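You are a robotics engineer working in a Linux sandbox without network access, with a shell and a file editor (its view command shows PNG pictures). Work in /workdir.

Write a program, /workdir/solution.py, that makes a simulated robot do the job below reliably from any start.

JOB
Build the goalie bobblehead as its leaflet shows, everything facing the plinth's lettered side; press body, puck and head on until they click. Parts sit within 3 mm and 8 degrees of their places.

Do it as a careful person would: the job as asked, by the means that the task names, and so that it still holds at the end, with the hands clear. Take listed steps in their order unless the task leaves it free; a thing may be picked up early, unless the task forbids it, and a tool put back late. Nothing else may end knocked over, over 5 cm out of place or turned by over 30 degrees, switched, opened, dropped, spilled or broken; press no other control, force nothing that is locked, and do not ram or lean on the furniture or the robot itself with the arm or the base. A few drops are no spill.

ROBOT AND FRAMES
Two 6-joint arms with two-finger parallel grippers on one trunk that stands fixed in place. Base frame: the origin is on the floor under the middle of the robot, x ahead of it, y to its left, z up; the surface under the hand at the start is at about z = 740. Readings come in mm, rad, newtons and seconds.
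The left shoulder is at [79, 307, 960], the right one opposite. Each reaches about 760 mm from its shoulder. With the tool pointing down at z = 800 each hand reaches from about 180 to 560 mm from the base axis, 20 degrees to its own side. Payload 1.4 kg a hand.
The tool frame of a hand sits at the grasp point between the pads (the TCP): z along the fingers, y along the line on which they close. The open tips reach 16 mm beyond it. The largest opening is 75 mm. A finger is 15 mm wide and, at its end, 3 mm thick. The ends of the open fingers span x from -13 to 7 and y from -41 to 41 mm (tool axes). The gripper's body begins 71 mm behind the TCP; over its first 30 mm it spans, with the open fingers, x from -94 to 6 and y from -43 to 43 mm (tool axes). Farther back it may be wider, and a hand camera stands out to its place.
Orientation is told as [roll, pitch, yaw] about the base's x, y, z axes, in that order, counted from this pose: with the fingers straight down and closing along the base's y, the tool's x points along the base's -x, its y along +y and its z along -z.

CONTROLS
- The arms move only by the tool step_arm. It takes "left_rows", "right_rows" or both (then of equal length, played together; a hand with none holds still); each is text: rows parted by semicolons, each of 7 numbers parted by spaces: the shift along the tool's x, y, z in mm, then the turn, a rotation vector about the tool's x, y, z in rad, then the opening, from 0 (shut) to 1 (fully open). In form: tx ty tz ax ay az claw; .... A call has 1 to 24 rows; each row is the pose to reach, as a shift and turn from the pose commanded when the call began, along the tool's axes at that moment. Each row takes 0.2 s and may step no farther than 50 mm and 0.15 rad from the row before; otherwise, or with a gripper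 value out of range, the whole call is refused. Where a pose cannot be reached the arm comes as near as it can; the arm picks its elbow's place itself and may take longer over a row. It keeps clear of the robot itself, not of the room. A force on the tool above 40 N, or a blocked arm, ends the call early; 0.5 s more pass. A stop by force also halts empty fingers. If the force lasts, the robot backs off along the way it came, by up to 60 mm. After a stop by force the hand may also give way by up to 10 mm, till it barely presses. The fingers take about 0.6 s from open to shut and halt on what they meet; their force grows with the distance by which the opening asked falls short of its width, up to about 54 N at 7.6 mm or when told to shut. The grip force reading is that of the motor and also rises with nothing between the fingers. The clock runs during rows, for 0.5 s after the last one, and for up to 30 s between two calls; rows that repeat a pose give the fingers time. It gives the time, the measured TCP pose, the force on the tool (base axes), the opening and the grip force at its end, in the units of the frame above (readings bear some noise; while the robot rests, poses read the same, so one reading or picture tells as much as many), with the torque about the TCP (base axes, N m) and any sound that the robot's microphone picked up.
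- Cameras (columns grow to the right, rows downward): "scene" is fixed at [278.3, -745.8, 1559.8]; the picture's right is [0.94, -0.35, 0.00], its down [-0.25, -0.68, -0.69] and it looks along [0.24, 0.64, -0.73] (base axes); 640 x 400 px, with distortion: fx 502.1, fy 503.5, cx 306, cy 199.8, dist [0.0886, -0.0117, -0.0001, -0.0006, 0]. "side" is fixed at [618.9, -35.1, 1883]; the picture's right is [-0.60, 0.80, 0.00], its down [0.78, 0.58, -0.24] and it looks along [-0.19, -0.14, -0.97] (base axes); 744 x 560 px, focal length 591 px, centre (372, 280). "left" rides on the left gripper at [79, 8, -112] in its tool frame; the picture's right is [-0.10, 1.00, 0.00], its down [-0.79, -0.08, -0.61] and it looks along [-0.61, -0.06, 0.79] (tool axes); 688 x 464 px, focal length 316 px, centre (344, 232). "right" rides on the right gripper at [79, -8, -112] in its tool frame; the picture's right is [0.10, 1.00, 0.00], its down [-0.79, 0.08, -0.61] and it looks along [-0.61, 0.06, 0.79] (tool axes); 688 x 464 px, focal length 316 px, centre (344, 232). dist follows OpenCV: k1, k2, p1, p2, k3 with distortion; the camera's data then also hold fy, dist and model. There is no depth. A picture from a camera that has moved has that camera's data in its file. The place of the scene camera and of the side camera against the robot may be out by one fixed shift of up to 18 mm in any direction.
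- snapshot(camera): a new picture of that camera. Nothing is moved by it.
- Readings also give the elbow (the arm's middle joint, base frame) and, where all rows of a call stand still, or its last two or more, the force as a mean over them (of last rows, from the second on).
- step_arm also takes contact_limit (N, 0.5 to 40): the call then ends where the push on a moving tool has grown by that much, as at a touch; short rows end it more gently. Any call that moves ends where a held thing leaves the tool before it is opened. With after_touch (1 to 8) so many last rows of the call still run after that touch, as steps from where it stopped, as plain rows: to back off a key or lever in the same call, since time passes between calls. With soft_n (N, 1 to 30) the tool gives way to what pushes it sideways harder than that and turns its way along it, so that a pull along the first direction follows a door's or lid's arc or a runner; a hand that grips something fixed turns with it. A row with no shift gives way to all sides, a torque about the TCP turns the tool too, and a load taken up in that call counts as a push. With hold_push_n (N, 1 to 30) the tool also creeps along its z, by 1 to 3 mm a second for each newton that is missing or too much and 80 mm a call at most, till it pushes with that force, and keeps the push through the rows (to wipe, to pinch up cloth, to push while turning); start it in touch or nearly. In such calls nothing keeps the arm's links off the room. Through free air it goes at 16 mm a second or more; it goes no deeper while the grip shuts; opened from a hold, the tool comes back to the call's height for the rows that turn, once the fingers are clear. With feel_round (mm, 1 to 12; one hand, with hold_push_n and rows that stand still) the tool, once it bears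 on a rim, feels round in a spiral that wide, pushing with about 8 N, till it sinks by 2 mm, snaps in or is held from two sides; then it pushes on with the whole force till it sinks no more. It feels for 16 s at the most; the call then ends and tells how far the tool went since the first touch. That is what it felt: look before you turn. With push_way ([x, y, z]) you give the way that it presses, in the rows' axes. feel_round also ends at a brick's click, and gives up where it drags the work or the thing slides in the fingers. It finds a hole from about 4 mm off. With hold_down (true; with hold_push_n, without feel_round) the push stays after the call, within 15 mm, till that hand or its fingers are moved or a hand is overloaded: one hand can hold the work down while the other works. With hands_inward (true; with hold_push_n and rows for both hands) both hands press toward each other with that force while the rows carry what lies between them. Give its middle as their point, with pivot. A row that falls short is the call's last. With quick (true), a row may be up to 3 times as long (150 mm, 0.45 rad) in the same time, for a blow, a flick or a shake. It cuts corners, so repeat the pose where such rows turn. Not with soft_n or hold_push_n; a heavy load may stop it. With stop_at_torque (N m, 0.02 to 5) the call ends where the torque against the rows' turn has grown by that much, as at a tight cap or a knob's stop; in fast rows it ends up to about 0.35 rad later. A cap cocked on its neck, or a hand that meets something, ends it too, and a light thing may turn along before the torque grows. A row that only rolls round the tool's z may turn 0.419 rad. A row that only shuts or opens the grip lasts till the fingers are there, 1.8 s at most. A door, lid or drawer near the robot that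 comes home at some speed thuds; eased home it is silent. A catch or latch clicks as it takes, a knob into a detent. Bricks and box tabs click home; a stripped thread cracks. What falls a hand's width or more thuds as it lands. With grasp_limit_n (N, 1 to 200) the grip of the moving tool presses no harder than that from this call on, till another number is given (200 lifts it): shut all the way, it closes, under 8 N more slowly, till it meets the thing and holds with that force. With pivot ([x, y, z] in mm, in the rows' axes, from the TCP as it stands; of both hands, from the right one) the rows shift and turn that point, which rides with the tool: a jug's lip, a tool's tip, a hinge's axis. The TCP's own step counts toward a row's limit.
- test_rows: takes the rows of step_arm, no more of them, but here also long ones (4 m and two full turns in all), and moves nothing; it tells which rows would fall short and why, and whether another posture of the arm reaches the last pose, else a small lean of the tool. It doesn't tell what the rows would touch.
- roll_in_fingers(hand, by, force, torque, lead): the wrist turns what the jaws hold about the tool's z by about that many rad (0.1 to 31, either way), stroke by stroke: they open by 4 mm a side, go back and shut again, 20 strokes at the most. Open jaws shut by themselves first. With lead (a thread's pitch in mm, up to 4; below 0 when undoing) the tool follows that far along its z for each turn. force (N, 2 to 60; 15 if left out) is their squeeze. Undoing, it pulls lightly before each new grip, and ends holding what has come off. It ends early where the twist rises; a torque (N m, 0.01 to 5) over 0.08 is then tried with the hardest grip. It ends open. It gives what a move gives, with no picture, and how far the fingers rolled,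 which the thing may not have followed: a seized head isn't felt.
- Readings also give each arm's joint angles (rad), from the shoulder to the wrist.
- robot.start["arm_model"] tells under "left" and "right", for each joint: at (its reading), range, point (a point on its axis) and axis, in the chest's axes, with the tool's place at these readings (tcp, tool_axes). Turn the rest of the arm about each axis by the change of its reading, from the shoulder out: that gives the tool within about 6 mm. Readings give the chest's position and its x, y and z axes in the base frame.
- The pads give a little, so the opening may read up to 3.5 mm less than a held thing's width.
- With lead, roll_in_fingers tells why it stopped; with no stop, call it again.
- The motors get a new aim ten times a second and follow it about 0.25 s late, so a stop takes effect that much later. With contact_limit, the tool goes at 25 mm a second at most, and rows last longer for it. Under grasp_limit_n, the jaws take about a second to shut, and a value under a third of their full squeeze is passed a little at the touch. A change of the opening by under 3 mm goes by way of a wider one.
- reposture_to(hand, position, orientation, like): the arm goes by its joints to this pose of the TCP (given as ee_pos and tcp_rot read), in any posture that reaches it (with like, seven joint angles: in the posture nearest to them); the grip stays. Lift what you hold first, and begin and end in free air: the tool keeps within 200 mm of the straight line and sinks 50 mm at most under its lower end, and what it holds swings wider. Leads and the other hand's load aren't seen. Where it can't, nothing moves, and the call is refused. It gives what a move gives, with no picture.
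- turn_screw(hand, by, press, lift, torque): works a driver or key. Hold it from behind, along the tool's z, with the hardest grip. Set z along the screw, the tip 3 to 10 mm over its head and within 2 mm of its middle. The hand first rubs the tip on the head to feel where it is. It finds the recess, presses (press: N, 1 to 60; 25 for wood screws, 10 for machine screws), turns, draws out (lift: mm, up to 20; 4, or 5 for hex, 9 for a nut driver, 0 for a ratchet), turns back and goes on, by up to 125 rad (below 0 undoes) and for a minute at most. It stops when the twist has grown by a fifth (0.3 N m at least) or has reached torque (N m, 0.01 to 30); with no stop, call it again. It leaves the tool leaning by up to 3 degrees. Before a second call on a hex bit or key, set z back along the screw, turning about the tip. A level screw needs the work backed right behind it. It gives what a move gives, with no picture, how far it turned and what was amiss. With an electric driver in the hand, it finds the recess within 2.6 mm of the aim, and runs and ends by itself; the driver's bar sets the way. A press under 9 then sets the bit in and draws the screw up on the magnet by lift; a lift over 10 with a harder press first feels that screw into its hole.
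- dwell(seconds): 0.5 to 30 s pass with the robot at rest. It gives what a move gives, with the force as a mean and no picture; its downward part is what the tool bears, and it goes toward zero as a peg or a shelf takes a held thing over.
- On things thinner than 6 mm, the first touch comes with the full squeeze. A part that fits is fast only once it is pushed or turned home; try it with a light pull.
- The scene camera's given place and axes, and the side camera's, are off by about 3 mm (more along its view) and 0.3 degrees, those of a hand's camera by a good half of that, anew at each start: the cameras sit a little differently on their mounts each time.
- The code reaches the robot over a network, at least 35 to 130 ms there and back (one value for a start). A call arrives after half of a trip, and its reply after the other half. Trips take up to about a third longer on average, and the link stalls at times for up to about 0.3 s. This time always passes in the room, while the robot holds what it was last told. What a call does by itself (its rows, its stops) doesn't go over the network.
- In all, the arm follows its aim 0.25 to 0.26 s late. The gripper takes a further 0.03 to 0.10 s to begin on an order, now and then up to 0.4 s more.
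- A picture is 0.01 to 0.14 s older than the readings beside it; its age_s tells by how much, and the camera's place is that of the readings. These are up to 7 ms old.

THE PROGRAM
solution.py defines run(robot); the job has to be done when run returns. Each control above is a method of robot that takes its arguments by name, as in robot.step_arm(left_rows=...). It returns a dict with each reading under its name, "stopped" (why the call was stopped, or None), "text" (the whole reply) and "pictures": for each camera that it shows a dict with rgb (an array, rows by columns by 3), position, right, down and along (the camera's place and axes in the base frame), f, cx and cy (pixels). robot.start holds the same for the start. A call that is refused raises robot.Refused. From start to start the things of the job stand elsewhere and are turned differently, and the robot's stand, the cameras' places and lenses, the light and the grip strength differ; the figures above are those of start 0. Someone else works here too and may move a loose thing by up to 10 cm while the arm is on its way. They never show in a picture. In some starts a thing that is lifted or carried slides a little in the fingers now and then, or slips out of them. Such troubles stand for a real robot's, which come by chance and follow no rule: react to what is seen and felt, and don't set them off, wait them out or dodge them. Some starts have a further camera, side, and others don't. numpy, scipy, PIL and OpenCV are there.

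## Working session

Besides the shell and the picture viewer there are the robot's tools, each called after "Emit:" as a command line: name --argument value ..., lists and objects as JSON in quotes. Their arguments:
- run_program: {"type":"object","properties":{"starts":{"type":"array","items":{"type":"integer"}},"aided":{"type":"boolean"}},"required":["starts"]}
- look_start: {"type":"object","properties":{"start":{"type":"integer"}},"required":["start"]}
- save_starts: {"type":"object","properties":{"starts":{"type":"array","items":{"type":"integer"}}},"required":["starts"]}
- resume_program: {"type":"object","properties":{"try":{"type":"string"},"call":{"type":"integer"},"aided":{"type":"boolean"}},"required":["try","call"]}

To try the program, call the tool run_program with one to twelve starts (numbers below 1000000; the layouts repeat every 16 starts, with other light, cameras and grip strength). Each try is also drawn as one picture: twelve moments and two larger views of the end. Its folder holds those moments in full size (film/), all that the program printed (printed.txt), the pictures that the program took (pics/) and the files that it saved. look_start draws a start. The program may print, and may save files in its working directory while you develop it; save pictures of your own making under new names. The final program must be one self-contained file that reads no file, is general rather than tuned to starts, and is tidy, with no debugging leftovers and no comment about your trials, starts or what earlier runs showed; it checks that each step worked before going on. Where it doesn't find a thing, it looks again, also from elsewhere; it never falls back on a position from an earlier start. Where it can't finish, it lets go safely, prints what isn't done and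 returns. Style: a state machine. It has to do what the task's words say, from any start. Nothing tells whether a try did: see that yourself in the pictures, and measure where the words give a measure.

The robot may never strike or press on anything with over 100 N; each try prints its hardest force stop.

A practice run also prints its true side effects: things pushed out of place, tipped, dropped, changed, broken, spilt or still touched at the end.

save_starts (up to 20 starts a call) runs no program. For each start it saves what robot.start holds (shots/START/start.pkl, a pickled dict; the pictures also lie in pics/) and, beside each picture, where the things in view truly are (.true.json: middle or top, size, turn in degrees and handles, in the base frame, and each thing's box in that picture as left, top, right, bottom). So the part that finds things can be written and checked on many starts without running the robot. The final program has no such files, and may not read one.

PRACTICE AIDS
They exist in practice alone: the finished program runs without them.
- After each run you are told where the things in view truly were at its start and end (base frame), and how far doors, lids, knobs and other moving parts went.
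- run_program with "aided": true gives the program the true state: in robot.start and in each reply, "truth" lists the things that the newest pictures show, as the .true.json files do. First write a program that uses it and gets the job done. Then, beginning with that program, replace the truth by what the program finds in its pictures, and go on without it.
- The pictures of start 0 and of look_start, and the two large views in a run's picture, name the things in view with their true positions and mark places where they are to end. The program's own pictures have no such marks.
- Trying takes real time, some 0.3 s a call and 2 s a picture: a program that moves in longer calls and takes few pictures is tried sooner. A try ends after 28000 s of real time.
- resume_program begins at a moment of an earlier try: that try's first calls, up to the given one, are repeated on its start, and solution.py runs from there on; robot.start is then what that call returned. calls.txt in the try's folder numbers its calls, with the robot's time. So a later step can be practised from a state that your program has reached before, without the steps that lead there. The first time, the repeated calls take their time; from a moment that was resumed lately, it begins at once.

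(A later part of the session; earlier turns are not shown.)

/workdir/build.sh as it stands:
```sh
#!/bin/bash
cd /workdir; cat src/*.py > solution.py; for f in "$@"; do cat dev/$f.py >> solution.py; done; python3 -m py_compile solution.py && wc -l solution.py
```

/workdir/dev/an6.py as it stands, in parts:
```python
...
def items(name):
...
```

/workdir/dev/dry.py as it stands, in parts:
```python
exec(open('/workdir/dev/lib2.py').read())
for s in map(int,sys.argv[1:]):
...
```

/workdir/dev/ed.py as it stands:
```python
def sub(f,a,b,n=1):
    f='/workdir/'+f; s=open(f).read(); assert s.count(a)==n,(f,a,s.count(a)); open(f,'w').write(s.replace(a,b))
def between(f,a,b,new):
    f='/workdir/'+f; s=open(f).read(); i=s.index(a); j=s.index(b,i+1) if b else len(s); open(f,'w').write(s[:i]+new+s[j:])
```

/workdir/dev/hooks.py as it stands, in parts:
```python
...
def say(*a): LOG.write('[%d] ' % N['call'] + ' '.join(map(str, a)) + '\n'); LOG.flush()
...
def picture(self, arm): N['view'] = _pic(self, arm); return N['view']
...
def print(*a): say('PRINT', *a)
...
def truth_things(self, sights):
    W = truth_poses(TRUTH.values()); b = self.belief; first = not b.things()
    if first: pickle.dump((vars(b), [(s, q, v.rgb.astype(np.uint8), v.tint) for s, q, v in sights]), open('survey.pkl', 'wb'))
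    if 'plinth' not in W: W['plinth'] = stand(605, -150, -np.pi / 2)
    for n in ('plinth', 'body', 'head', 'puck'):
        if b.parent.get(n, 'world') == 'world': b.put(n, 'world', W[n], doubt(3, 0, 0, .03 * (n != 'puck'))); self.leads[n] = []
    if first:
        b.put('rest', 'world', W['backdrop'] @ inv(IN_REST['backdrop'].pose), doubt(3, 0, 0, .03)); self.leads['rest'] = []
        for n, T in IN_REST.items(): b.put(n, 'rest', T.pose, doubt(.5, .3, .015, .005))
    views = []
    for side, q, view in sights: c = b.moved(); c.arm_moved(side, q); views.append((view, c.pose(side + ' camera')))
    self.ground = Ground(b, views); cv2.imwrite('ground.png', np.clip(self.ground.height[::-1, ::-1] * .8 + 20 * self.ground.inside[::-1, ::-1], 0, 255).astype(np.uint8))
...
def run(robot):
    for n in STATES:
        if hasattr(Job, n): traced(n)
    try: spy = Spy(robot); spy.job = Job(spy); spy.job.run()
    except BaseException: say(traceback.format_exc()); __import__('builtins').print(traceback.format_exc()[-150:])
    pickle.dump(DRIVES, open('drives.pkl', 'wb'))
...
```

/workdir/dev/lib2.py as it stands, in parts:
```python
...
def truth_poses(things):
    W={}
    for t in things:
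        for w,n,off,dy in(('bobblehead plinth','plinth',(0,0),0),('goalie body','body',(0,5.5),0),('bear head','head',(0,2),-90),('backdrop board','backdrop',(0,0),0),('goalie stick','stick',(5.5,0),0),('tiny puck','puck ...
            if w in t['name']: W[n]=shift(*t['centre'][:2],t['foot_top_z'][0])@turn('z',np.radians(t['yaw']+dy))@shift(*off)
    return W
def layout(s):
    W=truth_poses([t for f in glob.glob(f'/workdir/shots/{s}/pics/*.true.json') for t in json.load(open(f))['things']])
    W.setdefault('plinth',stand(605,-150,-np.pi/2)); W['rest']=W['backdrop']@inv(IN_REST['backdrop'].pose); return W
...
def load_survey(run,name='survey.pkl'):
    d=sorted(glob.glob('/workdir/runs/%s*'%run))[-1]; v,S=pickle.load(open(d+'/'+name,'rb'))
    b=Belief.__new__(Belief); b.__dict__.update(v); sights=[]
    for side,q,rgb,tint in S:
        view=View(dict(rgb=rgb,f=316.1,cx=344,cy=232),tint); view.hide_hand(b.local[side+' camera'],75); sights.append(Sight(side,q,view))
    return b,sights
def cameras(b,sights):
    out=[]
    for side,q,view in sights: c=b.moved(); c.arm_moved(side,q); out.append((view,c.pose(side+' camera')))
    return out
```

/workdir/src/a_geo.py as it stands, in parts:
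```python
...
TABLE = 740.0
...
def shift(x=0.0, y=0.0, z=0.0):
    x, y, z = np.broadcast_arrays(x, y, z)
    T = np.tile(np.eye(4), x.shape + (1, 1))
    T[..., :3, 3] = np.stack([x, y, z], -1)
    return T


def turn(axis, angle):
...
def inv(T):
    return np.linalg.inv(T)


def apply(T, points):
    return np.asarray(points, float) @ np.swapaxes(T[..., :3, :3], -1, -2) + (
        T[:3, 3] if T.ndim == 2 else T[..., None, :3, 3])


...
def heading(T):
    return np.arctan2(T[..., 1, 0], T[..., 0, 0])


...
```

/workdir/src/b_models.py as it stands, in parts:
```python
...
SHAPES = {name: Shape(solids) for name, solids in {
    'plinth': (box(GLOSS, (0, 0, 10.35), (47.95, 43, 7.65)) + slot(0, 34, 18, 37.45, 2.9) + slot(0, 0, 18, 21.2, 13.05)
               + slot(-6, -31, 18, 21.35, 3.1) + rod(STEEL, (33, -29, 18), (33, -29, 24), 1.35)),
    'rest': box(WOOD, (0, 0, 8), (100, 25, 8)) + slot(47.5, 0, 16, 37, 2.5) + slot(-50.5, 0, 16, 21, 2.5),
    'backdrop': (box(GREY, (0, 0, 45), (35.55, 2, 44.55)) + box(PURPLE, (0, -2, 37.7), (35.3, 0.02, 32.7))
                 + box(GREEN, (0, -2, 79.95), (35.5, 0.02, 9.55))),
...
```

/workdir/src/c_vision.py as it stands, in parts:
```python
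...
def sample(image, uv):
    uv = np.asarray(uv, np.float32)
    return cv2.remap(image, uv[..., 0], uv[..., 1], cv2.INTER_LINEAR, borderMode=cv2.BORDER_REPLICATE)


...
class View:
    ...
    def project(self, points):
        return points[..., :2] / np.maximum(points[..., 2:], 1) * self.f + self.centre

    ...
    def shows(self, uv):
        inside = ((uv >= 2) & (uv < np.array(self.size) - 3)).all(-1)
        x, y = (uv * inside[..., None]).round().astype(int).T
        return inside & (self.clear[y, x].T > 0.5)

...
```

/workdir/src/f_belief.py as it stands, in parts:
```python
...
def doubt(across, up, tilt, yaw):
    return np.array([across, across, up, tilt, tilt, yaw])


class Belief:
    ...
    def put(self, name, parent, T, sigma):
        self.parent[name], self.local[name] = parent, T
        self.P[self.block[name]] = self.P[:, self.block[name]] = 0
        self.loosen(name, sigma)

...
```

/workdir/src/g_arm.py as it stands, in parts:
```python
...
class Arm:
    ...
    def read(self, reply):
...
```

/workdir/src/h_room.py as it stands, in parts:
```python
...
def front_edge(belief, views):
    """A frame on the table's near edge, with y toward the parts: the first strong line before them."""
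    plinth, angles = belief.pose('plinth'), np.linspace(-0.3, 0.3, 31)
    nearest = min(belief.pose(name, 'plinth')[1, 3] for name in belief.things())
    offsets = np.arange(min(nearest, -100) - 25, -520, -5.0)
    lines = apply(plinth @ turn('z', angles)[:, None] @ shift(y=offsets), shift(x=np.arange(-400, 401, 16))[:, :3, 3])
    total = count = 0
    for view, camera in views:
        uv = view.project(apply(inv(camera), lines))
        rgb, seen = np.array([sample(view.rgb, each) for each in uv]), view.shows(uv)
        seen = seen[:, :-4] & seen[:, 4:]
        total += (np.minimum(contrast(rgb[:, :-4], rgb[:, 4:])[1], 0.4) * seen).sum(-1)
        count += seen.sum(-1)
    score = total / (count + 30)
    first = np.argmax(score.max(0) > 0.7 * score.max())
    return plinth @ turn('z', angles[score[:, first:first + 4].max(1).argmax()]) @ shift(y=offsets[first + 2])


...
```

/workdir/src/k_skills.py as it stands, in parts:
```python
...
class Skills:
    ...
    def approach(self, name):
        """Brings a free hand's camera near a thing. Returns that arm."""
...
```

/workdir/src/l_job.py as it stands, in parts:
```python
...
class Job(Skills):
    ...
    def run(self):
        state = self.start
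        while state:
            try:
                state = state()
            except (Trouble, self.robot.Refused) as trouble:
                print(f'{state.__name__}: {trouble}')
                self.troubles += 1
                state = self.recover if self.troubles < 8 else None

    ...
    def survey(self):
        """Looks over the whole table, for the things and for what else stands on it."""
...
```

```bash
cd /workdir && python3 - <<'E'
exec(open('/workdir/dev/ed.py').read())
sub('src/h_room.py',"np.linspace(-0.3, 0.3, 31)","np.linspace(-0.22, 0.22, 23)")
sub('src/h_room.py',"min(nearest, -100) - 25, -520","min(nearest, -100) - 70, -520")
sub('src/h_room.py',"[1], 0.4) * seen","[1], 0.25) * seen")
sub('dev/hooks.py',"""    if first: pickle.dump((vars(b), [(s, q, v.rgb.astype(np.uint8), v.tint) for s, q, v in sights]), open('survey.pkl', 'wb'))
""","""    N['survey'] = N.get('survey', 0) + 1
    pickle.dump((vars(b), [(s, q, v.rgb.astype(np.uint8), v.tint) for s, q, v in sights]), open('survey%s.pkl' % ('' if first else N['survey']), 'wb'))
    pickle.dump(TRUTH, open('truth%d.pkl' % N['survey'], 'wb'))
    fallen = [n for t in TRUTH.values() if t['tilt'] > 25 for n in truth_poses([t])]
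    if fallen:
        for n in fallen:
            say('FALLEN', [t for t in TRUTH.values() if n in truth_poses([t])])
            b.put(n, 'world', shift(*W[n][:2, 3], TABLE - SHAPES[n].middle[2] + 15), doubt(3, 0, 0, 0))
        for n in fallen:
            arm = self.approach(n); N['look'] += 1; view = self.picture(arm)
            pickle.dump((vars(self.belief), view.rgb.astype(np.uint8), view.tint, arm.side, arm.width, [n]), open('look%03d.pkl' % N['look'], 'wb')); say('near', N['look'], n)
        raise SystemExit
""")
sub('dev/hooks.py',"    except BaseException:","    except SystemExit: pass\n    except BaseException:")
sub('src/l_job.py',"self.troubles < 8","self.troubles < 5")
E
sed -i '2,5d' /tmp/t.py; sed -i '1a import collections' /tmp/t.py; cat > /tmp/t.py <<'E'
exec(open('/workdir/dev/lib2.py').read())
for run in sorted(glob.glob('/workdir/runs/*/survey.pkl')):
    run=run.split('/')[-2]
    if run<'015': continue
    b,sights=load_survey(run); W=layout(int(run.split('start')[1])%16); V=cameras(b,sights)
    for n,T in W.items(): b.put(n,'world',T,doubt(1,1,.01,.01))
    E=inv(W['plinth'])@front_edge(b,V); print(run,E[1,3].round(),heading(E).round(2),end='; ')
E
cp /tmp/t.py dev/edge.py; python3 /tmp/t.py; ./build.sh hooks aided
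```

```text
015_start1 -275.0 -0.02; 015_start2 -234.0 -0.22; 015_start5 -204.0 0.06; 016_start0 -217.0 -0.22; 016_start3 -199.0 -0.22; 016_start6 -290.0 -0.02; 016_start8 -304.0 0.0; 1716 solution.py
```

Emit:
run_program --starts '[3,4,7,9,10,11]' --aided true

```text
start 3: the program ran to its end; ended at 29 s after 18 calls; force stops 0; side effects: none; picture: runs/017_start3/film.png
truly, at the start (base frame, mm): backdrop board middle [272.0, -579.0, 791.0], turned -154.0 degrees; goalie stick middle [365.0, -533.0, 787.0], turned -154.0 degrees; goalie body middle [603.0, -147.0, 786.0], turned -169.0 degrees; tiny puck middle [395.0, -366.0, 745.0], turned 27.0 degrees; polar bear head middle [480.0, -133.0, 772.0], turned 117.0 degrees; slotted rest middle [315.0, -557.0, 748.0], turned -154.0 degrees; neck spring middle [604.0, -152.0, 855.0], turned to -0.0 degrees (shut 0.0, open 10.0); bobblehead plinth middle [499.0, -286.0, 752.0], turned -135.0 degrees
truly, at the end (base frame, mm): backdrop board middle [272.0, -579.0, 791.0], turned -154.0 degrees; goalie stick middle [365.0, -533.0, 787.0], turned -154.0 degrees; goalie body middle [603.0, -147.0, 786.0], turned -169.0 degrees; tiny puck middle [395.0, -366.0, 745.0], turned 27.0 degrees; polar bear head middle [480.0, -133.0, 772.0], turned 117.0 degrees; bobblehead plinth middle [499.0, -286.0, 752.0], turned -135.0 degrees
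truly, parts that move: neck spring turns from 0 (shut) to 10 (open) degrees: -0 at the start, -0 to -0 on the way, -0 at the end
allen = [n for t in TRUTH.values() if t['tilt'] > 25 for n in truth_poses([t])]
                                           ~^^^^^^^^
KeyError: 'tilt'

start 4: the program ran to its end; ended at 27 s after 17 calls; force stops 0; side effects: none; picture: runs/017_start4/film.png
truly, at the start (base frame, mm): backdrop board middle [489.0, -525.0, 791.0], turned -58.0 degrees; goalie stick middle [434.0, -438.0, 787.0], turned -58.0 degrees; goalie body middle [484.0, -336.0, 786.0], turned 41.0 degrees; tiny puck middle [529.0, -82.0, 745.0], turned -40.0 degrees; polar bear head middle [325.0, -126.0, 772.0], turned -31.0 degrees; neck spring middle [481.0, -332.0, 855.0], turned to -0.0 degrees (shut 0.0, open 10.0); thumb nut middle [480.0, 250.0, 747.0], turned -90.0 degrees; blue battery middle [480.0, 188.0, 765.0], turned -90.0 degrees; goal light base middle [520.0, 437.0, 769.0], turned -90.0 degrees; thumb nut middle [545.0, 250.0, 747.0], turned -90.0 degrees; slotted rest middle [464.0, -485.0, 748.0], turned -58.0 degrees; blue battery middle [545.0, 188.0, 765.0], turned -90.0 degrees; yellow button cap middle [480.0, 120.0, 749.0], turned -90.0 degrees; bobblehead plinth middle [505.0, -200.0, 752.0], turned -90.0 degrees; small cherry jar middle [-35.0, -572.0, 773.0], turned 180.0 degrees; bulb rest middle [485.0, 635.0, 749.0], turned -90.0 degrees
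truly, at the end (base frame, mm): backdrop board middle [489.0, -525.0, 791.0], turned -58.0 degrees; goalie stick middle [434.0, -438.0, 787.0], turned -58.0 degrees; goalie body middle [484.0, -336.0, 786.0], turned 41.0 degrees; tiny puck middle [529.0, -82.0, 745.0], turned -40.0 degrees; polar bear head middle [325.0, -126.0, 772.0], turned -31.0 degrees; neck spring middle [481.0, -332.0, 855.0], turned to -0.0 degrees (shut 0.0, open 10.0); goal light base middle [520.0, 437.0, 769.0], turned -90.0 degrees; thumb nut middle [480.0, 250.0, 747.0], turned -90.0 degrees; bobblehead plinth middle [505.0, -200.0, 752.0], turned -90.0 degrees; blue battery middle [480.0, 188.0, 765.0], turned -90.0 degrees
truly, parts that move: neck spring turns from 0 (shut) to 10 (open) degrees: -0 at the start, -0 to -0 on the way, -0 at the end
allen = [n for t in TRUTH.values() if t['tilt'] > 25 for n in truth_poses([t])]
                                           ~^^^^^^^^
KeyError: 'tilt'

start 7: the program ran to its end; ended at 29 s after 18 calls; force stops 0; side effects: none; picture: runs/017_start7/film.png
truly, at the start (base frame, mm): backdrop board middle [307.0, -394.0, 791.0], turned -123.0 degrees; goalie stick middle [364.0, -307.0, 787.0], turned -123.0 degrees; goalie body middle [460.0, -253.0, 786.0], turned 105.0 degrees; tiny puck middle [414.0, 28.0, 745.0], turned -165.0 degrees; polar bear head middle [236.0, -170.0, 772.0], turned 12.0 degrees; slotted rest middle [333.0, -354.0, 748.0], turned -123.0 degrees; neck spring middle [454.0, -254.0, 855.0], turned to -0.0 degrees (shut 0.0, open 10.0); bobblehead plinth middle [405.0, -100.0, 752.0], turned -90.0 degrees; yellow button cap middle [380.0, 220.0, 749.0], turned -90.0 degrees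; battery cover middle [460.0, 200.0, 758.0], turned -90.0 degrees; goalie bobblehead leaflet middle [636.0, -56.0, 873.0], turned -90.0 degrees; blue battery middle [380.0, 288.0, 765.0], turned -90.0 degrees; blue battery middle [445.0, 288.0, 765.0], turned -90.0 degrees
truly, at the end (base frame, mm): backdrop board middle [307.0, -394.0, 791.0], turned -123.0 degrees; goalie stick middle [364.0, -307.0, 787.0], turned -123.0 degrees; goalie body middle [460.0, -253.0, 786.0], turned 105.0 degrees; tiny puck middle [414.0, 28.0, 745.0], turned -165.0 degrees; polar bear head middle [236.0, -170.0, 772.0], turned 12.0 degrees; thumb nut middle [380.0, 350.0, 747.0], turned -90.0 degrees; neck spring middle [454.0, -254.0, 855.0], turned to -0.0 degrees (shut 0.0, open 10.0); blue battery middle [380.0, 288.0, 765.0], turned -90.0 degrees; goal light base middle [420.0, 537.0, 769.0], turned -90.0 degrees; thumb nut middle [445.0, 350.0, 747.0], turned -90.0 degrees; blue battery middle [445.0, 288.0, 765.0], turned -90.0 degrees; slotted rest middle [333.0, -354.0, 748.0], turned -123.0 degrees; yellow button cap middle [380.0, 220.0, 749.0], turned -90.0 degrees; bobblehead plinth middle [405.0, -100.0, 752.0], turned -90.0 degrees; battery cover middle [460.0, 200.0, 758.0], turned -90.0 degrees; bulb rest middle [385.0, 735.0, 749.0], turned -90.0 degrees
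truly, parts that move: neck spring turns from 0 (shut) to 10 (open) degrees: -0 at the start, -0 to -0 on the way, -0 at the end
allen = [n for t in TRUTH.values() if t['tilt'] > 25 for n in truth_poses([t])]
                                           ~^^^^^^^^
KeyError: 'tilt'

start 9: the program ran to its end; ended at 29 s after 18 calls; force stops 0; side effects: none; picture: runs/017_start9/film.png
truly, at the start (base frame, mm): backdrop board middle [546.0, -523.0, 791.0], turned -99.0 degrees; goalie stick middle [562.0, -421.0, 787.0], turned -99.0 degrees; goalie body middle [397.0, -146.0, 786.0], turned -17.0 degrees; tiny puck middle [521.0, -30.0, 745.0], turned -20.0 degrees; polar bear head middle [391.0, -328.0, 772.0], turned 30.0 degrees; neck spring middle [399.0, -141.0, 855.0], turned to -0.0 degrees (shut 0.0, open 10.0); slotted rest middle [553.0, -476.0, 748.0], turned -99.0 degrees; small cherry jar middle [15.0, -522.0, 773.0], turned 180.0 degrees; bobblehead plinth middle [555.0, -150.0, 752.0], turned -90.0 degrees; yellow button cap middle [530.0, 170.0, 749.0], turned -90.0 degrees; blue battery middle [530.0, 238.0, 765.0], turned -90.0 degrees; battery cover middle [610.0, 150.0, 758.0], turned -90.0 degrees
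truly, at the end (base frame, mm): backdrop board middle [546.0, -523.0, 791.0], turned -99.0 degrees; goalie stick middle [562.0, -421.0, 787.0], turned -99.0 degrees; goalie body middle [397.0, -146.0, 786.0], turned -17.0 degrees; tiny puck middle [521.0, -30.0, 745.0], turned -20.0 degrees; polar bear head middle [391.0, -328.0, 772.0], turned 30.0 degrees; neck spring middle [399.0, -141.0, 855.0], turned to -0.0 degrees (shut 0.0, open 10.0); thumb nut middle [530.0, 300.0, 747.0], turned -90.0 degrees; goal light base middle [570.0, 487.0, 769.0], turned -90.0 degrees; blue battery middle [530.0, 238.0, 765.0], turned -90.0 degrees
truly, parts that move: neck spring turns from 0 (shut) to 10 (open) degrees: -0 at the start, -0 to -0 on the way, -0 at the end
allen = [n for t in TRUTH.values() if t['tilt'] > 25 for n in truth_poses([t])]
                                           ~^^^^^^^^
KeyError: 'tilt'

start 10: the program ran to its end; ended at 30 s after 17 calls; force stops 0; side effects: none; picture: runs/017_start10/film.png
truly, at the start (base frame, mm): backdrop board middle [503.0, -459.0, 791.0], turned -51.0 degrees; goalie stick middle [438.0, -379.0, 787.0], turned -51.0 degrees; goalie body middle [509.0, -36.0, 786.0], turned -20.0 degrees; tiny puck middle [371.0, -153.0, 745.0], turned 17.0 degrees; polar bear head middle [338.0, -256.0, 772.0], turned -57.0 degrees; neck spring middle [511.0, -31.0, 855.0], turned to -0.0 degrees (shut 0.0, open 10.0); yellow button cap middle [430.0, 120.0, 749.0], turned -90.0 degrees; blue battery middle [430.0, 188.0, 765.0], turned -90.0 degrees; battery cover middle [510.0, 100.0, 758.0], turned -90.0 degrees; blue battery middle [495.0, 188.0, 765.0], turned -90.0 degrees; bobblehead plinth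 middle [455.0, -200.0, 752.0], turned -90.0 degrees; thumb nut middle [430.0, 250.0, 747.0], turned -90.0 degrees; thumb nut middle [495.0, 250.0, 747.0], turned -90.0 degrees; slotted rest middle [473.0, -422.0, 748.0], turned -51.0 degrees
truly, at the end (base frame, mm): backdrop board middle [503.0, -459.0, 791.0], turned -51.0 degrees; goalie stick middle [438.0, -379.0, 787.0], turned -51.0 degrees; goalie body middle [509.0, -36.0, 786.0], turned -20.0 degrees; tiny puck middle [371.0, -153.0, 745.0], turned 17.0 degrees; polar bear head middle [338.0, -256.0, 772.0], turned -57.0 degrees; goal light base middle [470.0, 437.0, 769.0], turned -90.0 degrees; thumb nut middle [430.0, 250.0, 747.0], turned -90.0 degrees; bobblehead plinth middle [455.0, -200.0, 752.0], turned -90.0 degrees; neck spring middle [511.0, -31.0, 855.0], turned to -0.0 degrees (shut 0.0, open 10.0); blue battery middle [430.0, 188.0, 765.0], turned -90.0 degrees; bulb rest middle [435.0, 635.0, 749.0], turned -90.0 degrees; thumb nut middle [495.0, 250.0, 747.0], turned -90.0 degrees; blue battery middle [495.0, 188.0, 765.0], turned -90.0 degrees; lamp reflector middle [515.0, 635.0, 768.0], turned -90.0 degrees
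truly, parts that move: neck spring turns from 0 (shut) to 10 (open) degrees: -0 at the start, -0 to -0 on the way, -0 at the end
allen = [n for t in TRUTH.values() if t['tilt'] > 25 for n in truth_poses([t])]
                                           ~^^^^^^^^
KeyError: 'tilt'

start 11: the program ran to its end; ended at 29 s after 17 calls; force stops 0; side effects: none; picture: runs/017_start11/film.png
truly, at the start (base frame, mm): backdrop board middle [408.0, -442.0, 791.0], turned -73.0 degrees; goalie stick middle [378.0, -343.0, 787.0], turned -73.0 degrees; goalie body middle [505.0, -445.0, 786.0], turned -55.0 degrees; tiny puck middle [420.0, -87.0, 745.0], turned -3.0 degrees; polar bear head middle [425.0, -592.0, 772.0], turned 22.0 degrees; slotted rest middle [394.0, -396.0, 748.0], turned -73.0 degrees; neck spring middle [509.0, -442.0, 855.0], turned to -0.0 degrees (shut 0.0, open 10.0); yellow button cap middle [430.0, 120.0, 749.0], turned -90.0 degrees; bobblehead plinth middle [455.0, -200.0, 752.0], turned -90.0 degrees; blue battery middle [430.0, 188.0, 765.0], turned -90.0 degrees; battery cover middle [510.0, 100.0, 758.0], turned -90.0 degrees; blue battery middle [495.0, 188.0, 765.0], turned -90.0 degrees; thumb nut middle [430.0, 250.0, 747.0], turned -90.0 degrees; thumb nut middle [495.0, 250.0, 747.0], turned -90.0 degrees; goalie bobblehead leaflet middle [694.0, -211.0, 873.0], turned -87.0 degrees
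truly, at the end (base frame, mm): backdrop board middle [408.0, -442.0, 791.0], turned -73.0 degrees; goalie stick middle [378.0, -343.0, 787.0], turned -73.0 degrees; goalie body middle [505.0, -445.0, 786.0], turned -55.0 degrees; tiny puck middle [420.0, -87.0, 745.0], turned -3.0 degrees; polar bear head middle [425.0, -592.0, 772.0], turned 22.0 degrees; goal light base middle [470.0, 437.0, 769.0], turned -90.0 degrees; thumb nut middle [430.0, 250.0, 747.0], turned -90.0 degrees; bobblehead plinth middle [455.0, -200.0, 752.0], turned -90.0 degrees; bulb rest middle [435.0, 635.0, 749.0], turned -90.0 degrees; blue battery middle [430.0, 188.0, 765.0], turned -90.0 degrees; slotted rest middle [394.0, -396.0, 748.0], turned -73.0 degrees; thumb nut middle [495.0, 250.0, 747.0], turned -90.0 degrees; neck spring middle [509.0, -442.0, 855.0], turned to -0.0 degrees (shut 0.0, open 10.0); lamp reflector middle [515.0, 635.0, 768.0], turned -90.0 degrees; blue battery middle [495.0, 188.0, 765.0], turned -90.0 degrees
truly, parts that move: neck spring turns from 0 (shut) to 10 (open) degrees: -0 at the start, -0 to -0 on the way, -0 at the end
allen = [n for t in TRUTH.values() if t['tilt'] > 25 for n in truth_poses([t])]
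                                           ~^^^^^^^^
KeyError: 'tilt'
```

```bash
cd /workdir && sed -i "s/if t\['tilt'\] > 25/if t.get('tilt', 0) > 25/" dev/hooks.py && python3 - <<'E'
exec(open('/workdir/dev/ed.py').read())
between('src/h_room.py',"    total = count = 0\n","class Ground","""    score = np.zeros((len(angles), len(offsets) - 4))
    for view, camera in views:
        uv = view.project(apply(inv(camera), lines))
        rgb, seen = np.array([sample(view.rgb, each) for each in uv]), view.shows(uv)
        seen = seen[:, :-4] & seen[:, 4:]
        step = np.log((rgb[:, :-4] + 3) / (rgb[:, 4:] + 3)).clip(-0.4, 0.4) * seen[..., None]
        straight = np.linalg.norm((step[:, :, 1:] * step[:, :, :-1]).clip(0).sum(2), axis=-1)
        score += ndimage.maximum_filter(straight * (np.abs(step.sum(2)) / (np.abs(step).sum(2) + 1e-6)).max(-1) ** 4, (3, 5))
    first = np.argmax(score.max(0) > 0.4 * score.max())
    return plinth @ turn('z', angles[score[:, first:first + 8].max(1).argmax()]) @ shift(y=offsets[first + 2])


""")
E
python3 dev/edge.py
```

```text
015_start1 -270.0 0.0; 015_start2 -255.0 0.0; 015_start5 -284.0 0.0; 016_start0 -278.0 0.0; 016_start3 -288.0 0.02; 016_start6 -275.0 -0.02; 016_start8 -289.0 -0.02; 017_start10 -236.0 0.04; 017_start11 -255.0 0.0; 017_start3 -288.0 0.02; 017_start4 -293.0 -0.04; 017_start7 -247.0 -0.04; 017_start9 -307.0 -0.02; 
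```

```bash
cd /workdir && ./build.sh hooks aided && cat > sum.sh <<'E'
#!/bin/bash
# sum.sh <run-prefix> : one short line per event
cd /workdir; for d in runs/$1*; do echo "## $d"; grep -E "== reach|PRINT|SEATED|TEXT|FALLEN|Error|TRUTH" $d/log.txt | grep -v "heard: snap$" | sed -E 's/  */ /g; s/\[ /[/g; s/ \]/]/g; s/== reach \[.[a-z]*.\] //; s/ from its place.*//; s/SEATED ([a-z]*) .* misses/\1 misses/; s/ degrees/deg/; s/; the commanded.*//' | grep -v "misses \[\]" | grep -v "TRUTH.*tilt [0-3] " | cut -c1-${2:-130} | tr '\n' '|' | sed 's/PRINT //g'; echo; done
E
chmod +x sum.sh
```

```text
1716 solution.py
```

Emit:
run_program --starts '[3,4,7,9,10,11]' --aided true

```text
start 3: the program ran to its end; ended at 669 s after 428 calls; force stops 0; side effects: bh stick is still touched; picture: runs/018_start3/film.png
truly, at the start (base frame, mm): backdrop board middle [272.0, -579.0, 791.0], turned -154.0 degrees; goalie stick middle [365.0, -533.0, 787.0], turned -154.0 degrees; goalie body middle [603.0, -147.0, 786.0], turned -169.0 degrees; tiny puck middle [395.0, -366.0, 745.0], turned 27.0 degrees; polar bear head middle [480.0, -133.0, 772.0], turned 117.0 degrees; slotted rest middle [315.0, -557.0, 748.0], turned -154.0 degrees; neck spring middle [604.0, -152.0, 855.0], turned to -0.0 degrees (shut 0.0, open 10.0); bobblehead plinth middle [499.0, -286.0, 752.0], turned -135.0 degrees
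truly, at the end (base frame, mm): backdrop board middle [523.0, -310.0, 791.0], turned -134.0 degrees; goalie stick middle [238.0, -451.0, 998.0], turned -123.0 degrees; goalie body middle [495.0, -283.0, 798.0], turned -135.0 degrees; tiny puck middle [395.0, -366.0, 745.0], turned 27.0 degrees; polar bear head middle [480.0, -133.0, 772.0], turned 117.0 degrees; neck spring middle [499.0, -287.0, 866.0], turned to -0.0 degrees (shut 0.0, open 10.0); bobblehead plinth middle [499.0, -287.0, 752.0], turned -134.0 degrees; goalie bobblehead leaflet middle [626.0, -387.0, 873.0], turned -136.0 degrees; slotted rest middle [315.0, -557.0, 748.0], turned -154.0 degrees; battery cover middle [750.0, -113.0, 758.0], turned -135.0 degrees; yellow button cap middle [707.0, -42.0, 749.0], turned -135.0 degrees; blue battery middle [755.0, 6.0, 765.0], turned -135.0 degrees; blue battery middle [801.0, -40.0, 765.0], turned -135.0 degrees
truly, parts that move: neck spring turns from 0 (shut) to 10 (open) degrees: -0 at the start, -0 to 0.1 on the way, -0 at the end

start 4: the program ran to its end; ended at 444 s after 244 calls; force stops 0; side effects: none; picture: runs/018_start4/film.png
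truly, at the start (base frame, mm): backdrop board middle [489.0, -525.0, 791.0], turned -58.0 degrees; goalie stick middle [434.0, -438.0, 787.0], turned -58.0 degrees; goalie body middle [484.0, -336.0, 786.0], turned 41.0 degrees; tiny puck middle [529.0, -82.0, 745.0], turned -40.0 degrees; polar bear head middle [325.0, -126.0, 772.0], turned -31.0 degrees; neck spring middle [481.0, -332.0, 855.0], turned to -0.0 degrees (shut 0.0, open 10.0); thumb nut middle [480.0, 250.0, 747.0], turned -90.0 degrees; blue battery middle [480.0, 188.0, 765.0], turned -90.0 degrees; goal light base middle [520.0, 437.0, 769.0], turned -90.0 degrees; thumb nut middle [545.0, 250.0, 747.0], turned -90.0 degrees; slotted rest middle [464.0, -485.0, 748.0], turned -58.0 degrees; blue battery middle [545.0, 188.0, 765.0], turned -90.0 degrees; yellow button cap middle [480.0, 120.0, 749.0], turned -90.0 degrees; bobblehead plinth middle [505.0, -200.0, 752.0], turned -90.0 degrees; small cherry jar middle [-35.0, -572.0, 773.0], turned 180.0 degrees; bulb rest middle [485.0, 635.0, 749.0], turned -90.0 degrees
truly, at the end (base frame, mm): backdrop board middle [539.0, -201.0, 791.0], turned -90.0 degrees; goalie stick middle [474.0, -189.0, 789.0], turned -90.0 degrees; goalie body middle [499.0, -200.0, 798.0], turned -89.0 degrees; tiny puck middle [476.0, -233.0, 763.0], turned -10.0 degrees; polar bear head middle [503.0, -200.0, 884.0], turned 1.0 degrees; slotted rest middle [464.0, -485.0, 748.0], turned -58.0 degrees; neck spring middle [505.0, -200.0, 866.0], turned to 0.9 degrees (shut 0.0, open 10.0); goal light base middle [520.0, 437.0, 769.0], turned -90.0 degrees; thumb nut middle [480.0, 250.0, 747.0], turned -90.0 degrees; small cherry jar middle [-35.0, -572.0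, 773.0], turned 180.0 degrees; blue battery middle [480.0, 188.0, 765.0], turned -90.0 degrees; bobblehead plinth middle [505.0, -200.0, 752.0], turned -90.0 degrees
truly, parts that move: neck spring turns from 0 (shut) to 10 (open) degrees: -0 at the start, -3.9 to 1.9 on the way, 0.9 at the end

start 7: the program ran to its end; ended at 437 s after 234 calls; force stops 0; side effects: bh puck is still touched; picture: runs/018_start7/film.png
truly, at the start (base frame, mm): backdrop board middle [307.0, -394.0, 791.0], turned -123.0 degrees; goalie stick middle [364.0, -307.0, 787.0], turned -123.0 degrees; goalie body middle [460.0, -253.0, 786.0], turned 105.0 degrees; tiny puck middle [414.0, 28.0, 745.0], turned -165.0 degrees; polar bear head middle [236.0, -170.0, 772.0], turned 12.0 degrees; slotted rest middle [333.0, -354.0, 748.0], turned -123.0 degrees; neck spring middle [454.0, -254.0, 855.0], turned to -0.0 degrees (shut 0.0, open 10.0); bobblehead plinth middle [405.0, -100.0, 752.0], turned -90.0 degrees; yellow button cap middle [380.0, 220.0, 749.0], turned -90.0 degrees; battery cover middle [460.0, 200.0, 758.0], turned -90.0 degrees; goalie bobblehead leaflet middle [636.0, -56.0, 873.0], turned -90.0 degrees; blue battery middle [380.0, 288.0, 765.0], turned -90.0 degrees; blue battery middle [445.0, 288.0, 765.0], turned -90.0 degrees
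truly, at the end (base frame, mm): backdrop board middle [287.0, -477.0, 1006.0], turned -167.0 degrees; goalie stick middle [291.0, -413.0, 1022.0], turned -167.0 degrees; goalie body middle [294.0, -349.0, 767.0], turned 36.0 degrees; tiny puck middle [240.0, -415.0, 1013.0], turned 45.0 degrees; polar bear head middle [236.0, -170.0, 772.0], turned 12.0 degrees; bobblehead plinth middle [270.0, -432.0, 984.0], turned -167.0 degrees; slotted rest middle [334.0, -354.0, 748.0], turned -123.0 degrees; neck spring middle [257.0, -294.0, 748.0], turned to 0.5 degrees (shut 0.0, open 10.0); goalie bobblehead leaflet middle [636.0, -56.0, 873.0], turned -90.0 degrees
truly, parts that move: neck spring turns from 0 (shut) to 10 (open) degrees: -0 at the start, -0.4 to 1.5 on the way, 0.5 at the end

start 9: the program ran to its end; ended at 448 s after 259 calls; force stops 0; side effects: none; picture: runs/018_start9/film.png
truly, at the start (base frame, mm): backdrop board middle [546.0, -523.0, 791.0], turned -99.0 degrees; goalie stick middle [562.0, -421.0, 787.0], turned -99.0 degrees; goalie body middle [397.0, -146.0, 786.0], turned -17.0 degrees; tiny puck middle [521.0, -30.0, 745.0], turned -20.0 degrees; polar bear head middle [391.0, -328.0, 772.0], turned 30.0 degrees; neck spring middle [399.0, -141.0, 855.0], turned to -0.0 degrees (shut 0.0, open 10.0); slotted rest middle [553.0, -476.0, 748.0], turned -99.0 degrees; small cherry jar middle [15.0, -522.0, 773.0], turned 180.0 degrees; bobblehead plinth middle [555.0, -150.0, 752.0], turned -90.0 degrees; yellow button cap middle [530.0, 170.0, 749.0], turned -90.0 degrees; blue battery middle [530.0, 238.0, 765.0], turned -90.0 degrees; battery cover middle [610.0, 150.0, 758.0], turned -90.0 degrees
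truly, at the end (base frame, mm): backdrop board middle [588.0, -151.0, 791.0], turned -90.0 degrees; goalie stick middle [523.0, -139.0, 789.0], turned -90.0 degrees; goalie body middle [549.0, -150.0, 798.0], turned -90.0 degrees; tiny puck middle [525.0, -183.0, 763.0], turned -6.0 degrees; polar bear head middle [553.0, -151.0, 883.0], turned -1.0 degrees; small cherry jar middle [15.0, -522.0, 773.0], turned 180.0 degrees; thumb nut middle [530.0, 300.0, 747.0], turned -90.0 degrees; slotted rest middle [553.0, -476.0, 748.0], turned -98.0 degrees; goal light base middle [570.0, 487.0, 769.0], turned -90.0 degrees; blue battery middle [530.0, 238.0, 765.0], turned -90.0 degrees
truly, parts that move: neck spring turns from 0 (shut) to 10 (open) degrees: -0 at the start, -6.4 to 2 on the way, 1.3 at the end

start 10: the program ran to its end; ended at 431 s after 226 calls; force stops 0; side effects: none; picture: runs/018_start10/film.png
truly, at the start (base frame, mm): backdrop board middle [503.0, -459.0, 791.0], turned -51.0 degrees; goalie stick middle [438.0, -379.0, 787.0], turned -51.0 degrees; goalie body middle [509.0, -36.0, 786.0], turned -20.0 degrees; tiny puck middle [371.0, -153.0, 745.0], turned 17.0 degrees; polar bear head middle [338.0, -256.0, 772.0], turned -57.0 degrees; neck spring middle [511.0, -31.0, 855.0], turned to -0.0 degrees (shut 0.0, open 10.0); yellow button cap middle [430.0, 120.0, 749.0], turned -90.0 degrees; blue battery middle [430.0, 188.0, 765.0], turned -90.0 degrees; battery cover middle [510.0, 100.0, 758.0], turned -90.0 degrees; blue battery middle [495.0, 188.0, 765.0], turned -90.0 degrees; bobblehead plinth middle [455.0, -200.0, 752.0], turned -90.0 degrees; thumb nut middle [430.0, 250.0, 747.0], turned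 -90.0 degrees; thumb nut middle [495.0, 250.0, 747.0], turned -90.0 degrees; slotted rest middle [473.0, -422.0, 748.0], turned -51.0 degrees
truly, at the end (base frame, mm): backdrop board middle [489.0, -200.0, 791.0], turned -90.0 degrees; goalie stick middle [424.0, -189.0, 789.0], turned -90.0 degrees; goalie body middle [449.0, -200.0, 798.0], turned -90.0 degrees; tiny puck middle [426.0, -233.0, 763.0], turned 108.0 degrees; polar bear head middle [453.0, -200.0, 883.0], turned 0.0 degrees; neck spring middle [455.0, -200.0, 866.0], turned to 1.0 degrees (shut 0.0, open 10.0); goal light base middle [470.0, 437.0, 769.0], turned -90.0 degrees; slotted rest middle [471.0, -421.0, 748.0], turned -51.0 degrees; thumb nut middle [430.0, 250.0, 747.0], turned -90.0 degrees; blue battery middle [430.0, 188.0, 765.0], turned -90.0 degrees; bulb rest middle [435.0, 635.0, 749.0], turned -90.0 degrees; bobblehead plinth middle [455.0, -200.0, 752.0], turned -90.0 degrees; thumb nut middle [495.0, 250.0, 747.0], turned -90.0 degrees; blue battery middle [495.0, 188.0, 765.0], turned -90.0 degrees; lamp reflector middle [515.0, 635.0, 768.0], turned -90.0 degrees
truly, parts that move: neck spring turns from 0 (shut) to 10 (open) degrees: -0 at the start, -8.5 to 1 on the way, 1 at the end

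start 11: the program ran to its end; ended at 401 s after 212 calls; force stops 0; side effects: none; picture: runs/018_start11/film.png
truly, at the start (base frame, mm): backdrop board middle [408.0, -442.0, 791.0], turned -73.0 degrees; goalie stick middle [378.0, -343.0, 787.0], turned -73.0 degrees; goalie body middle [505.0, -445.0, 786.0], turned -55.0 degrees; tiny puck middle [420.0, -87.0, 745.0], turned -3.0 degrees; polar bear head middle [425.0, -592.0, 772.0], turned 22.0 degrees; slotted rest middle [394.0, -396.0, 748.0], turned -73.0 degrees; neck spring middle [509.0, -442.0, 855.0], turned to -0.0 degrees (shut 0.0, open 10.0); yellow button cap middle [430.0, 120.0, 749.0], turned -90.0 degrees; bobblehead plinth middle [455.0, -200.0, 752.0], turned -90.0 degrees; blue battery middle [430.0, 188.0, 765.0], turned -90.0 degrees; battery cover middle [510.0, 100.0, 758.0], turned -90.0 degrees; blue battery middle [495.0, 188.0, 765.0], turned -90.0 degrees; thumb nut middle [430.0, 250.0, 747.0], turned -90.0 degrees; thumb nut middle [495.0, 250.0, 747.0], turned -90.0 degrees; goalie bobblehead leaflet middle [694.0, -211.0, 873.0], turned -87.0 degrees
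truly, at the end (base frame, mm): backdrop board middle [489.0, -201.0, 791.0], turned -90.0 degrees; goalie stick middle [423.0, -189.0, 789.0], turned -90.0 degrees; goalie body middle [449.0, -200.0, 798.0], turned -89.0 degrees; tiny puck middle [426.0, -233.0, 763.0], turned 87.0 degrees; polar bear head middle [453.0, -200.0, 883.0], turned 0.0 degrees; slotted rest middle [394.0, -397.0, 748.0], turned -74.0 degrees; neck spring middle [455.0, -200.0, 866.0], turned to 0.8 degrees (shut 0.0, open 10.0); goal light base middle [470.0, 437.0, 769.0], turned -90.0 degrees; thumb nut middle [430.0, 250.0, 747.0], turned -90.0 degrees; bulb rest middle [435.0, 635.0, 749.0], turned -90.0 degrees; bobblehead plinth middle [455.0, -200.0, 752.0], turned -90.0 degrees; blue battery middle [430.0, 188.0, 765.0], turned -90.0 degrees; thumb nut middle [495.0, 250.0, 747.0], turned -90.0 degrees; lamp reflector middle [515.0, 635.0, 768.0], turned -90.0 degrees; blue battery middle [495.0, 188.0, 765.0], turned -90.0 degrees
truly, parts that move: neck spring turns from 0 (shut) to 10 (open) degrees: -0 at the start, -3.5 to 2 on the way, 0.8 at the end
```

```bash
cd /workdir && ./sum.sh 018
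```

```text
## runs/018_start10
[21] t=41 right backdrop to plinth z52 p0.40 c12 [0. 34.]|[69] backdrop misses [[-0.4, 0.7, 0.7]]|[72] backdrop: 0.8 mm and 2.7deg|[74] t=141 right body to plinth z70 p0.55 c12 [0. 0.]|[102] body: 0.7 mm and 0.3deg|[104] t=198 right stick to plinth z81 p0.44 c17 [-6. -31.]|[134] stick: 1.6 mm and 1.1deg|[136] t=258 right puck to plinth z20 p0.70 c25 [33. -29.]|[172] puck: 0.2 mm and 0.7deg|[174] t=324 right head to body z46 p0.40 c12 [0. 0.]|[225] head: 0.7 mm and 0.9deg|
## runs/018_start11
[21] t=40 right backdrop to plinth z52 p0.40 c12 [0. 34.]|[53] backdrop: 0.7 mm and 0.6deg|[55] t=110 right body to plinth z70 p0.55 c12 [0. 0.]|[91] body: 0.4 mm and 0.5deg|[93] t=174 right stick to plinth z81 p0.44 c17 [-6. -31.]|[125] stick: 1.3 mm and 0.9deg|[127] t=233 right puck to plinth z20 p0.70 c25 [33. -29.]|[157] puck: 0.3 mm and 0.4deg|[160] t=294 right head to body z46 p0.40 c12 [0. 0.]|[211] head: 0.8 mm and 0.8deg|
## runs/018_start3
[22] t=42 right backdrop to plinth z52 p0.40 c12 [0. 34.]|[31] TRUTH backdrop board [272.0, -579.0, 791.0] -154.0 -> [275.0, -583.0, 791.0] -154.0 tilt 8 [746.0, 836.0]|[57] backdrop: 0.4 mm and 0.2deg|[60] t=116 right body to world z81 p0.55 c28 [400. -240.]|[85] t=160 right body to plinth z70 p0.55 c12 [0. 0.]|[116] body: 0.4 mm and 0.2deg|[118] t=218 right stick to plinth z81 p0.44 c17 [-6. -31.]|[387] insert: the stick does not go into its seat|[398] survey: the left hand is held up|[408] survey: the left hand is held up|[418] survey: the left hand is held up|[428] survey: the left hand is held up|
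## runs/018_start4
[21] t=39 right backdrop to plinth z52 p0.40 c12 [0. 34.]|[33] TRUTH backdrop board [489.0, -525.0, 791.0] -58.0 -> [494.0, -523.0, 791.0] -58.0 tilt 8 [746.0, 836.0]|[58] backdrop: 0.5 mm and 0.4deg|[60] t=114 right body to world z69 p0.70 c25 [480. -320.]|[87] t=162 right body to plinth z70 p0.55 c13 [0. 0.]|[124] body: 0.3 mm and 0.6deg|[126] t=230 right stick to plinth z81 p0.44 c17 [-6. -31.]|[161] stick: 1.4 mm and 1.0deg|[163] t=294 right puck to plinth z20 p0.70 c28 [33. -29.]|[201] puck: 0.4 mm and 0.7deg|[203] t=362 right head to body z46 p0.40 c12 [0. 0.]|[242] head: 0.6 mm and 0.4deg|
## runs/018_start7
[23] t=42 right backdrop to plinth z68 p0.10 c14 [0. 34.]|[30] TRUTH backdrop board [307.0, -394.0, 791.0] -123.0 -> [309.0, -395.0, 791.0] -123.0 tilt 4 [746.0, 836.0]|[60] backdrop: 0.6 mm and 3.0deg|[62] t=113 right body to world z69 p0.70 c25 [320. 120.]|[87] t=157 left body to plinth z70 p0.55 c12 [0. 0.]|[119] body: 0.6 mm and 0.4deg|[121] t=228 right stick to plinth z81 p0.44 c17 [-6. -31.]|[156] stick: 1.5 mm and 1.2deg|[158] t=296 right puck to plinth z20 p0.70 c24 [33. -29.]|[204] TEXT heard: snap, pop|[210] TEXT stops so far: 1 stopped in row 6 (right hand): the arm was blocked|[211] TEXT stops so far: 1|[212] TEXT stops so far: 1|[212] insert: the right arm was stopped: stopped in row 6 (right hand): the arm was blocked|[213] TRUTH backdrop board [434.0, -106.0, 791.0] -91.0 -> [417.0, -115.0, 796.0] -91.0 tilt 7 [749.0, 843.0]|[213] TRUTH goalie stick [369.0, -93.0, 789.0] -91.0 -> [353.0, -101.0, 800.0] -91.0 tilt 8 [758.0, 841.0]|[213] TRUTH goalie body [394.0, -105.0, 797.0] -91.0 -> [378.0, -113.0, 806.0] -91.0 tilt 7 [757.0, 856.0]|[213] TRUTH bobblehead plinth [400.0, -105.0, 752.0] -91.0 -> [379.0, -116.0, 761.0] -91.0 tilt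 7 [742.0, 780.0]|[213] TEXT stops so far: 1|[214] TRUTH backdrop board [417.0, -115.0, 796.0] -91.0 -> [414.0, -116.0, 794.0] -92.0 tilt 7 [747.0, 841.0]|[214] TRUTH goalie stick [353.0, -101.0, 800.0] -91.0 -> [350.0, -103.0, 798.0] -92.0 tilt 9 [757.0, 840.0]|[214] TRUTH goalie body [378.0, -113.0, 806.0] -91.0 -> [375.0, -114.0, 805.0] -91.0 tilt 7 [754.0, 855.0]|[214] TRUTH bobblehead plinth [379.0, -116.0, 761.0] -91.0 -> [375.0, -117.0, 759.0] -92.0 tilt 7 [739.0, 779.0]|[214] TEXT stops so far: 1|[214] recover: the right hand is held up|[215] TRUTH backdrop board [414.0, -116.0, 794.0] -92.0 -> [399.0, -124.0, 805.0] -92.0 tilt 15 [758.0, 853.0]|[215] TRUTH goalie stick [350.0, -103.0, 798.0] -92.0 -> [335.0, -110.0, 814.0] -92.0 tilt 14 [772.0, 856.0]|[215] TRUTH goalie body [375.0, -114.0, 805.0] -91.0 -> [360.0, -121.0, 819.0] -92.0 tilt 12 [767.0, 871.0]|[215] TRUTH bobblehead plinth [375.0, -117.0, 759.0] -92.0 -> [357.0, -126.0, 774.0] -92.0 tilt 12 [749.0, 798.0]|[215] TEXT stops so far: 1|[216] TRUTH backdrop board [399.0, -124.0, 805.0] -92.0 -> [395.0, -126.0, 802.0] -92.0 tilt 16 [754.0, 850.0]|[216] TRUTH goalie stick [335.0, -110.0, 814.0] -92.0 -> [330.0, -111.0, 812.0] -92.0 tilt 15 [770.0, 854.0]|[216] TRUTH goalie body [360.0, -121.0, 819.0] -92.0 -> [355.0, -123.0, 817.0] -92.0 tilt 13 [764.0, 869.0]|[216] TRUTH bobblehead plinth [357.0, -126.0, 774.0] -92.0 -> [351.0, -128.0, 771.0] -92.0 tilt 13 [746.0, 797.0]|[216] TEXT stops so far: 1|[216] recover: the right hand is held up|[217] TRUTH backdrop board [395.0, -126.0, 802.0] -92.0 -> [379.0, -134.0, 816.0] -91.0 tilt 20 [768.0, 864.0]|[217] TRUTH goalie stick [330.0, -111.0, 812.0] -92.0 -> [317.0, -119.0, 829.0] -91.0 tilt 21 [787.0, 871.0]|[217] TRUTH goalie body [355.0, -123.0, 817.0] -92.0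 -> [341.0, -130.0, 833.0] -91.0 tilt 17 [779.0, 886.0]|[217] TRUTH bobblehead plinth [351.0, -128.0, 771.0] -92.0 -> [334.0, -137.0, 788.0] -91.0 tilt 17 [758.0, 818.0]|[217] TEXT stops so far: 1|[218] TRUTH backdrop board [379.0, -134.0, 816.0] -91.0 -> [376.0, -135.0, 814.0] -91.0 tilt 21 [766.0, 862.0]|[218] TRUTH goalie stick [317.0, -119.0, 829.0] -91.0 -> [314.0, -120.0, 828.0] -91.0 tilt 22 [786.0, 870.0]|[218] TRUTH bobblehead plinth [334.0, -137.0, 788.0] -91.0 -> [331.0, -138.0, 787.0] -91.0 tilt 18 [756.0, 818.0]|[218] TEXT stops so far: 1|[218] recover: the right hand is held up|[219] TRUTH backdrop board [376.0, -135.0, 814.0] -91.0 -> [284.0, -472.0, 1002.0] -167.0 tilt 28 [951.0, 1053.0]|[219] TRUTH goalie stick [314.0, -120.0, 828.0] -91.0 -> [286.0, -409.0, 1017.0] -167.0 tilt 29 [974.0, 1060.0]|[219] TRUTH goalie body [339.0, -131.0, 832.0] -91.0 -> [282.0, -435.0, 1022.0] -166.0 tilt 25 [965.0, 1079.0]|[219] TRUTH bobblehead plinth [331.0, -138.0, 787.0] -91.0 -> [266.0, -428.0, 978.0] -167.0 tilt 25 [940.0, 1017.0]|[219] TEXT stops so far: 1|[220] TEXT stops so far: 1|[221] TEXT stops so far: 1|[223] TRUTH goalie body [282.0, -436.0, 1022.0] -166.0 -> [291.0, -443.0, 1021.0] -161.0 tilt 41 [963.0, 1079.0]|[223] TEXT stops so far: 1|[225] TEXT stops so far: 1|[226] FALLEN [{'name': 'backdrop board', 'centre': [284.0, -473.0, 1002.0], 'size': [72.0, 4.0, 90.0], 'yaw': -166.0, 'tilt': 28, |[226] FALLEN [{'name': 'goalie stick', 'centre': [286.0, -409.0, 1018.0], 'size': [51.0, 4.0, 80.0], 'yaw': -166.0, 'tilt': 29, 'f|[226] FALLEN [{'name': 'goalie body', 'centre': [292.0, -444.0, 1021.0], 'size': [64.0, 35.0, 93.0], 'yaw': -160.0, 'tilt': 42, 'f|[226] FALLEN [{'name': 'bobblehead plinth', 'centre': [266.0, -429.0, 979.0], 'size': [96.0, 86.0, 24.0], 'yaw':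 -166.0, 'tilt': 2|[227] TEXT stops so far: 1|[228] TRUTH backdrop board [284.0, -473.0, 1002.0] -166.0 -> [323.0, -475.0, 853.0] -91.0 tilt 20 [802.0, 903.0]|[228] TRUTH goalie stick [286.0, -410.0, 1018.0] -166.0 -> [260.0, -461.0, 863.0] -91.0 tilt 21 [819.0, 906.0]|[228] TRUTH goalie body [292.0, -444.0, 1021.0] -160.0 -> [295.0, -462.0, 870.0] -85.0 tilt 36 [811.0, 928.0]|[228] TRUTH bobblehead plinth [266.0, -429.0, 979.0] -166.0 -> [279.0, -481.0, 824.0] -91.0 tilt 18 [793.0, 855.0]|[228] TEXT stops so far: 1|[230] TRUTH backdrop board [323.0, -475.0, 853.0] -91.0 -> [288.0, -477.0, 1005.0] -167.0 tilt 29 [954.0, 1056.0]|[230] TRUTH goalie stick [260.0, -461.0, 863.0] -91.0 -> [290.0, -413.0, 1021.0] -167.0 tilt 30 [978.0, 1064.0]|[230] TRUTH goalie body [295.0, -462.0, 869.0] -85.0 -> [298.0, -449.0, 1023.0] -159.0 tilt 45 [966.0, 1081.0]|[230] TRUTH bobblehead plinth [279.0, -481.0, 824.0] -91.0 -> [270.0, -432.0, 982.0] -167.0 tilt 26 [943.0, 1021.0]|[230] TEXT stops so far: 1|[231] TRUTH goalie body [298.0, -449.0, 1023.0] -159.0 -> [307.0, -451.0, 1020.0] -148.0 tilt 57 [965.0, 1075.0]|[231] TEXT stops so far: 1|[232] TRUTH goalie body [307.0, -451.0, 1020.0] -148.0 -> [294.0, -349.0, 767.0] 36.0 tilt 102 [738.0, 796.0]|[232] TEXT heard: thud stops so far: 1|[233] TEXT stops so far: 1|[234] TEXT stops so far: 1|[234] survey: the left hand is held up|
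## runs/018_start9
[23] t=43 right backdrop to plinth z82 p0.40 c15 [0. 34.]|[31] TRUTH backdrop board [547.0, -523.0, 792.0] -99.0 -> [552.0, -524.0, 791.0] -99.0 tilt 8 [746.0, 836.0]|[81] backdrop misses [[0.3, 0.3, 0.3]]|[84] backdrop: 0.6 mm and 0.3deg|[87] t=152 right body to plinth z70 p0.55 c12 [0. 0.]|[120] body: 0.5 mm and 0.1deg|[122] t=212 right stick to plinth z81 p0.44 c18 [-6. -31.]|[161] stick: 1.3 mm and 1.1deg|[163] t=280 right puck to plinth z20 p0.70 c29 [33. -29.]|[195] puck: 0.3 mm and 1.2deg|[198] t=339 right head to body z45 p0.55 c12 [0. 0.]|[258] head: 0.5 mm and 1.0deg|
```

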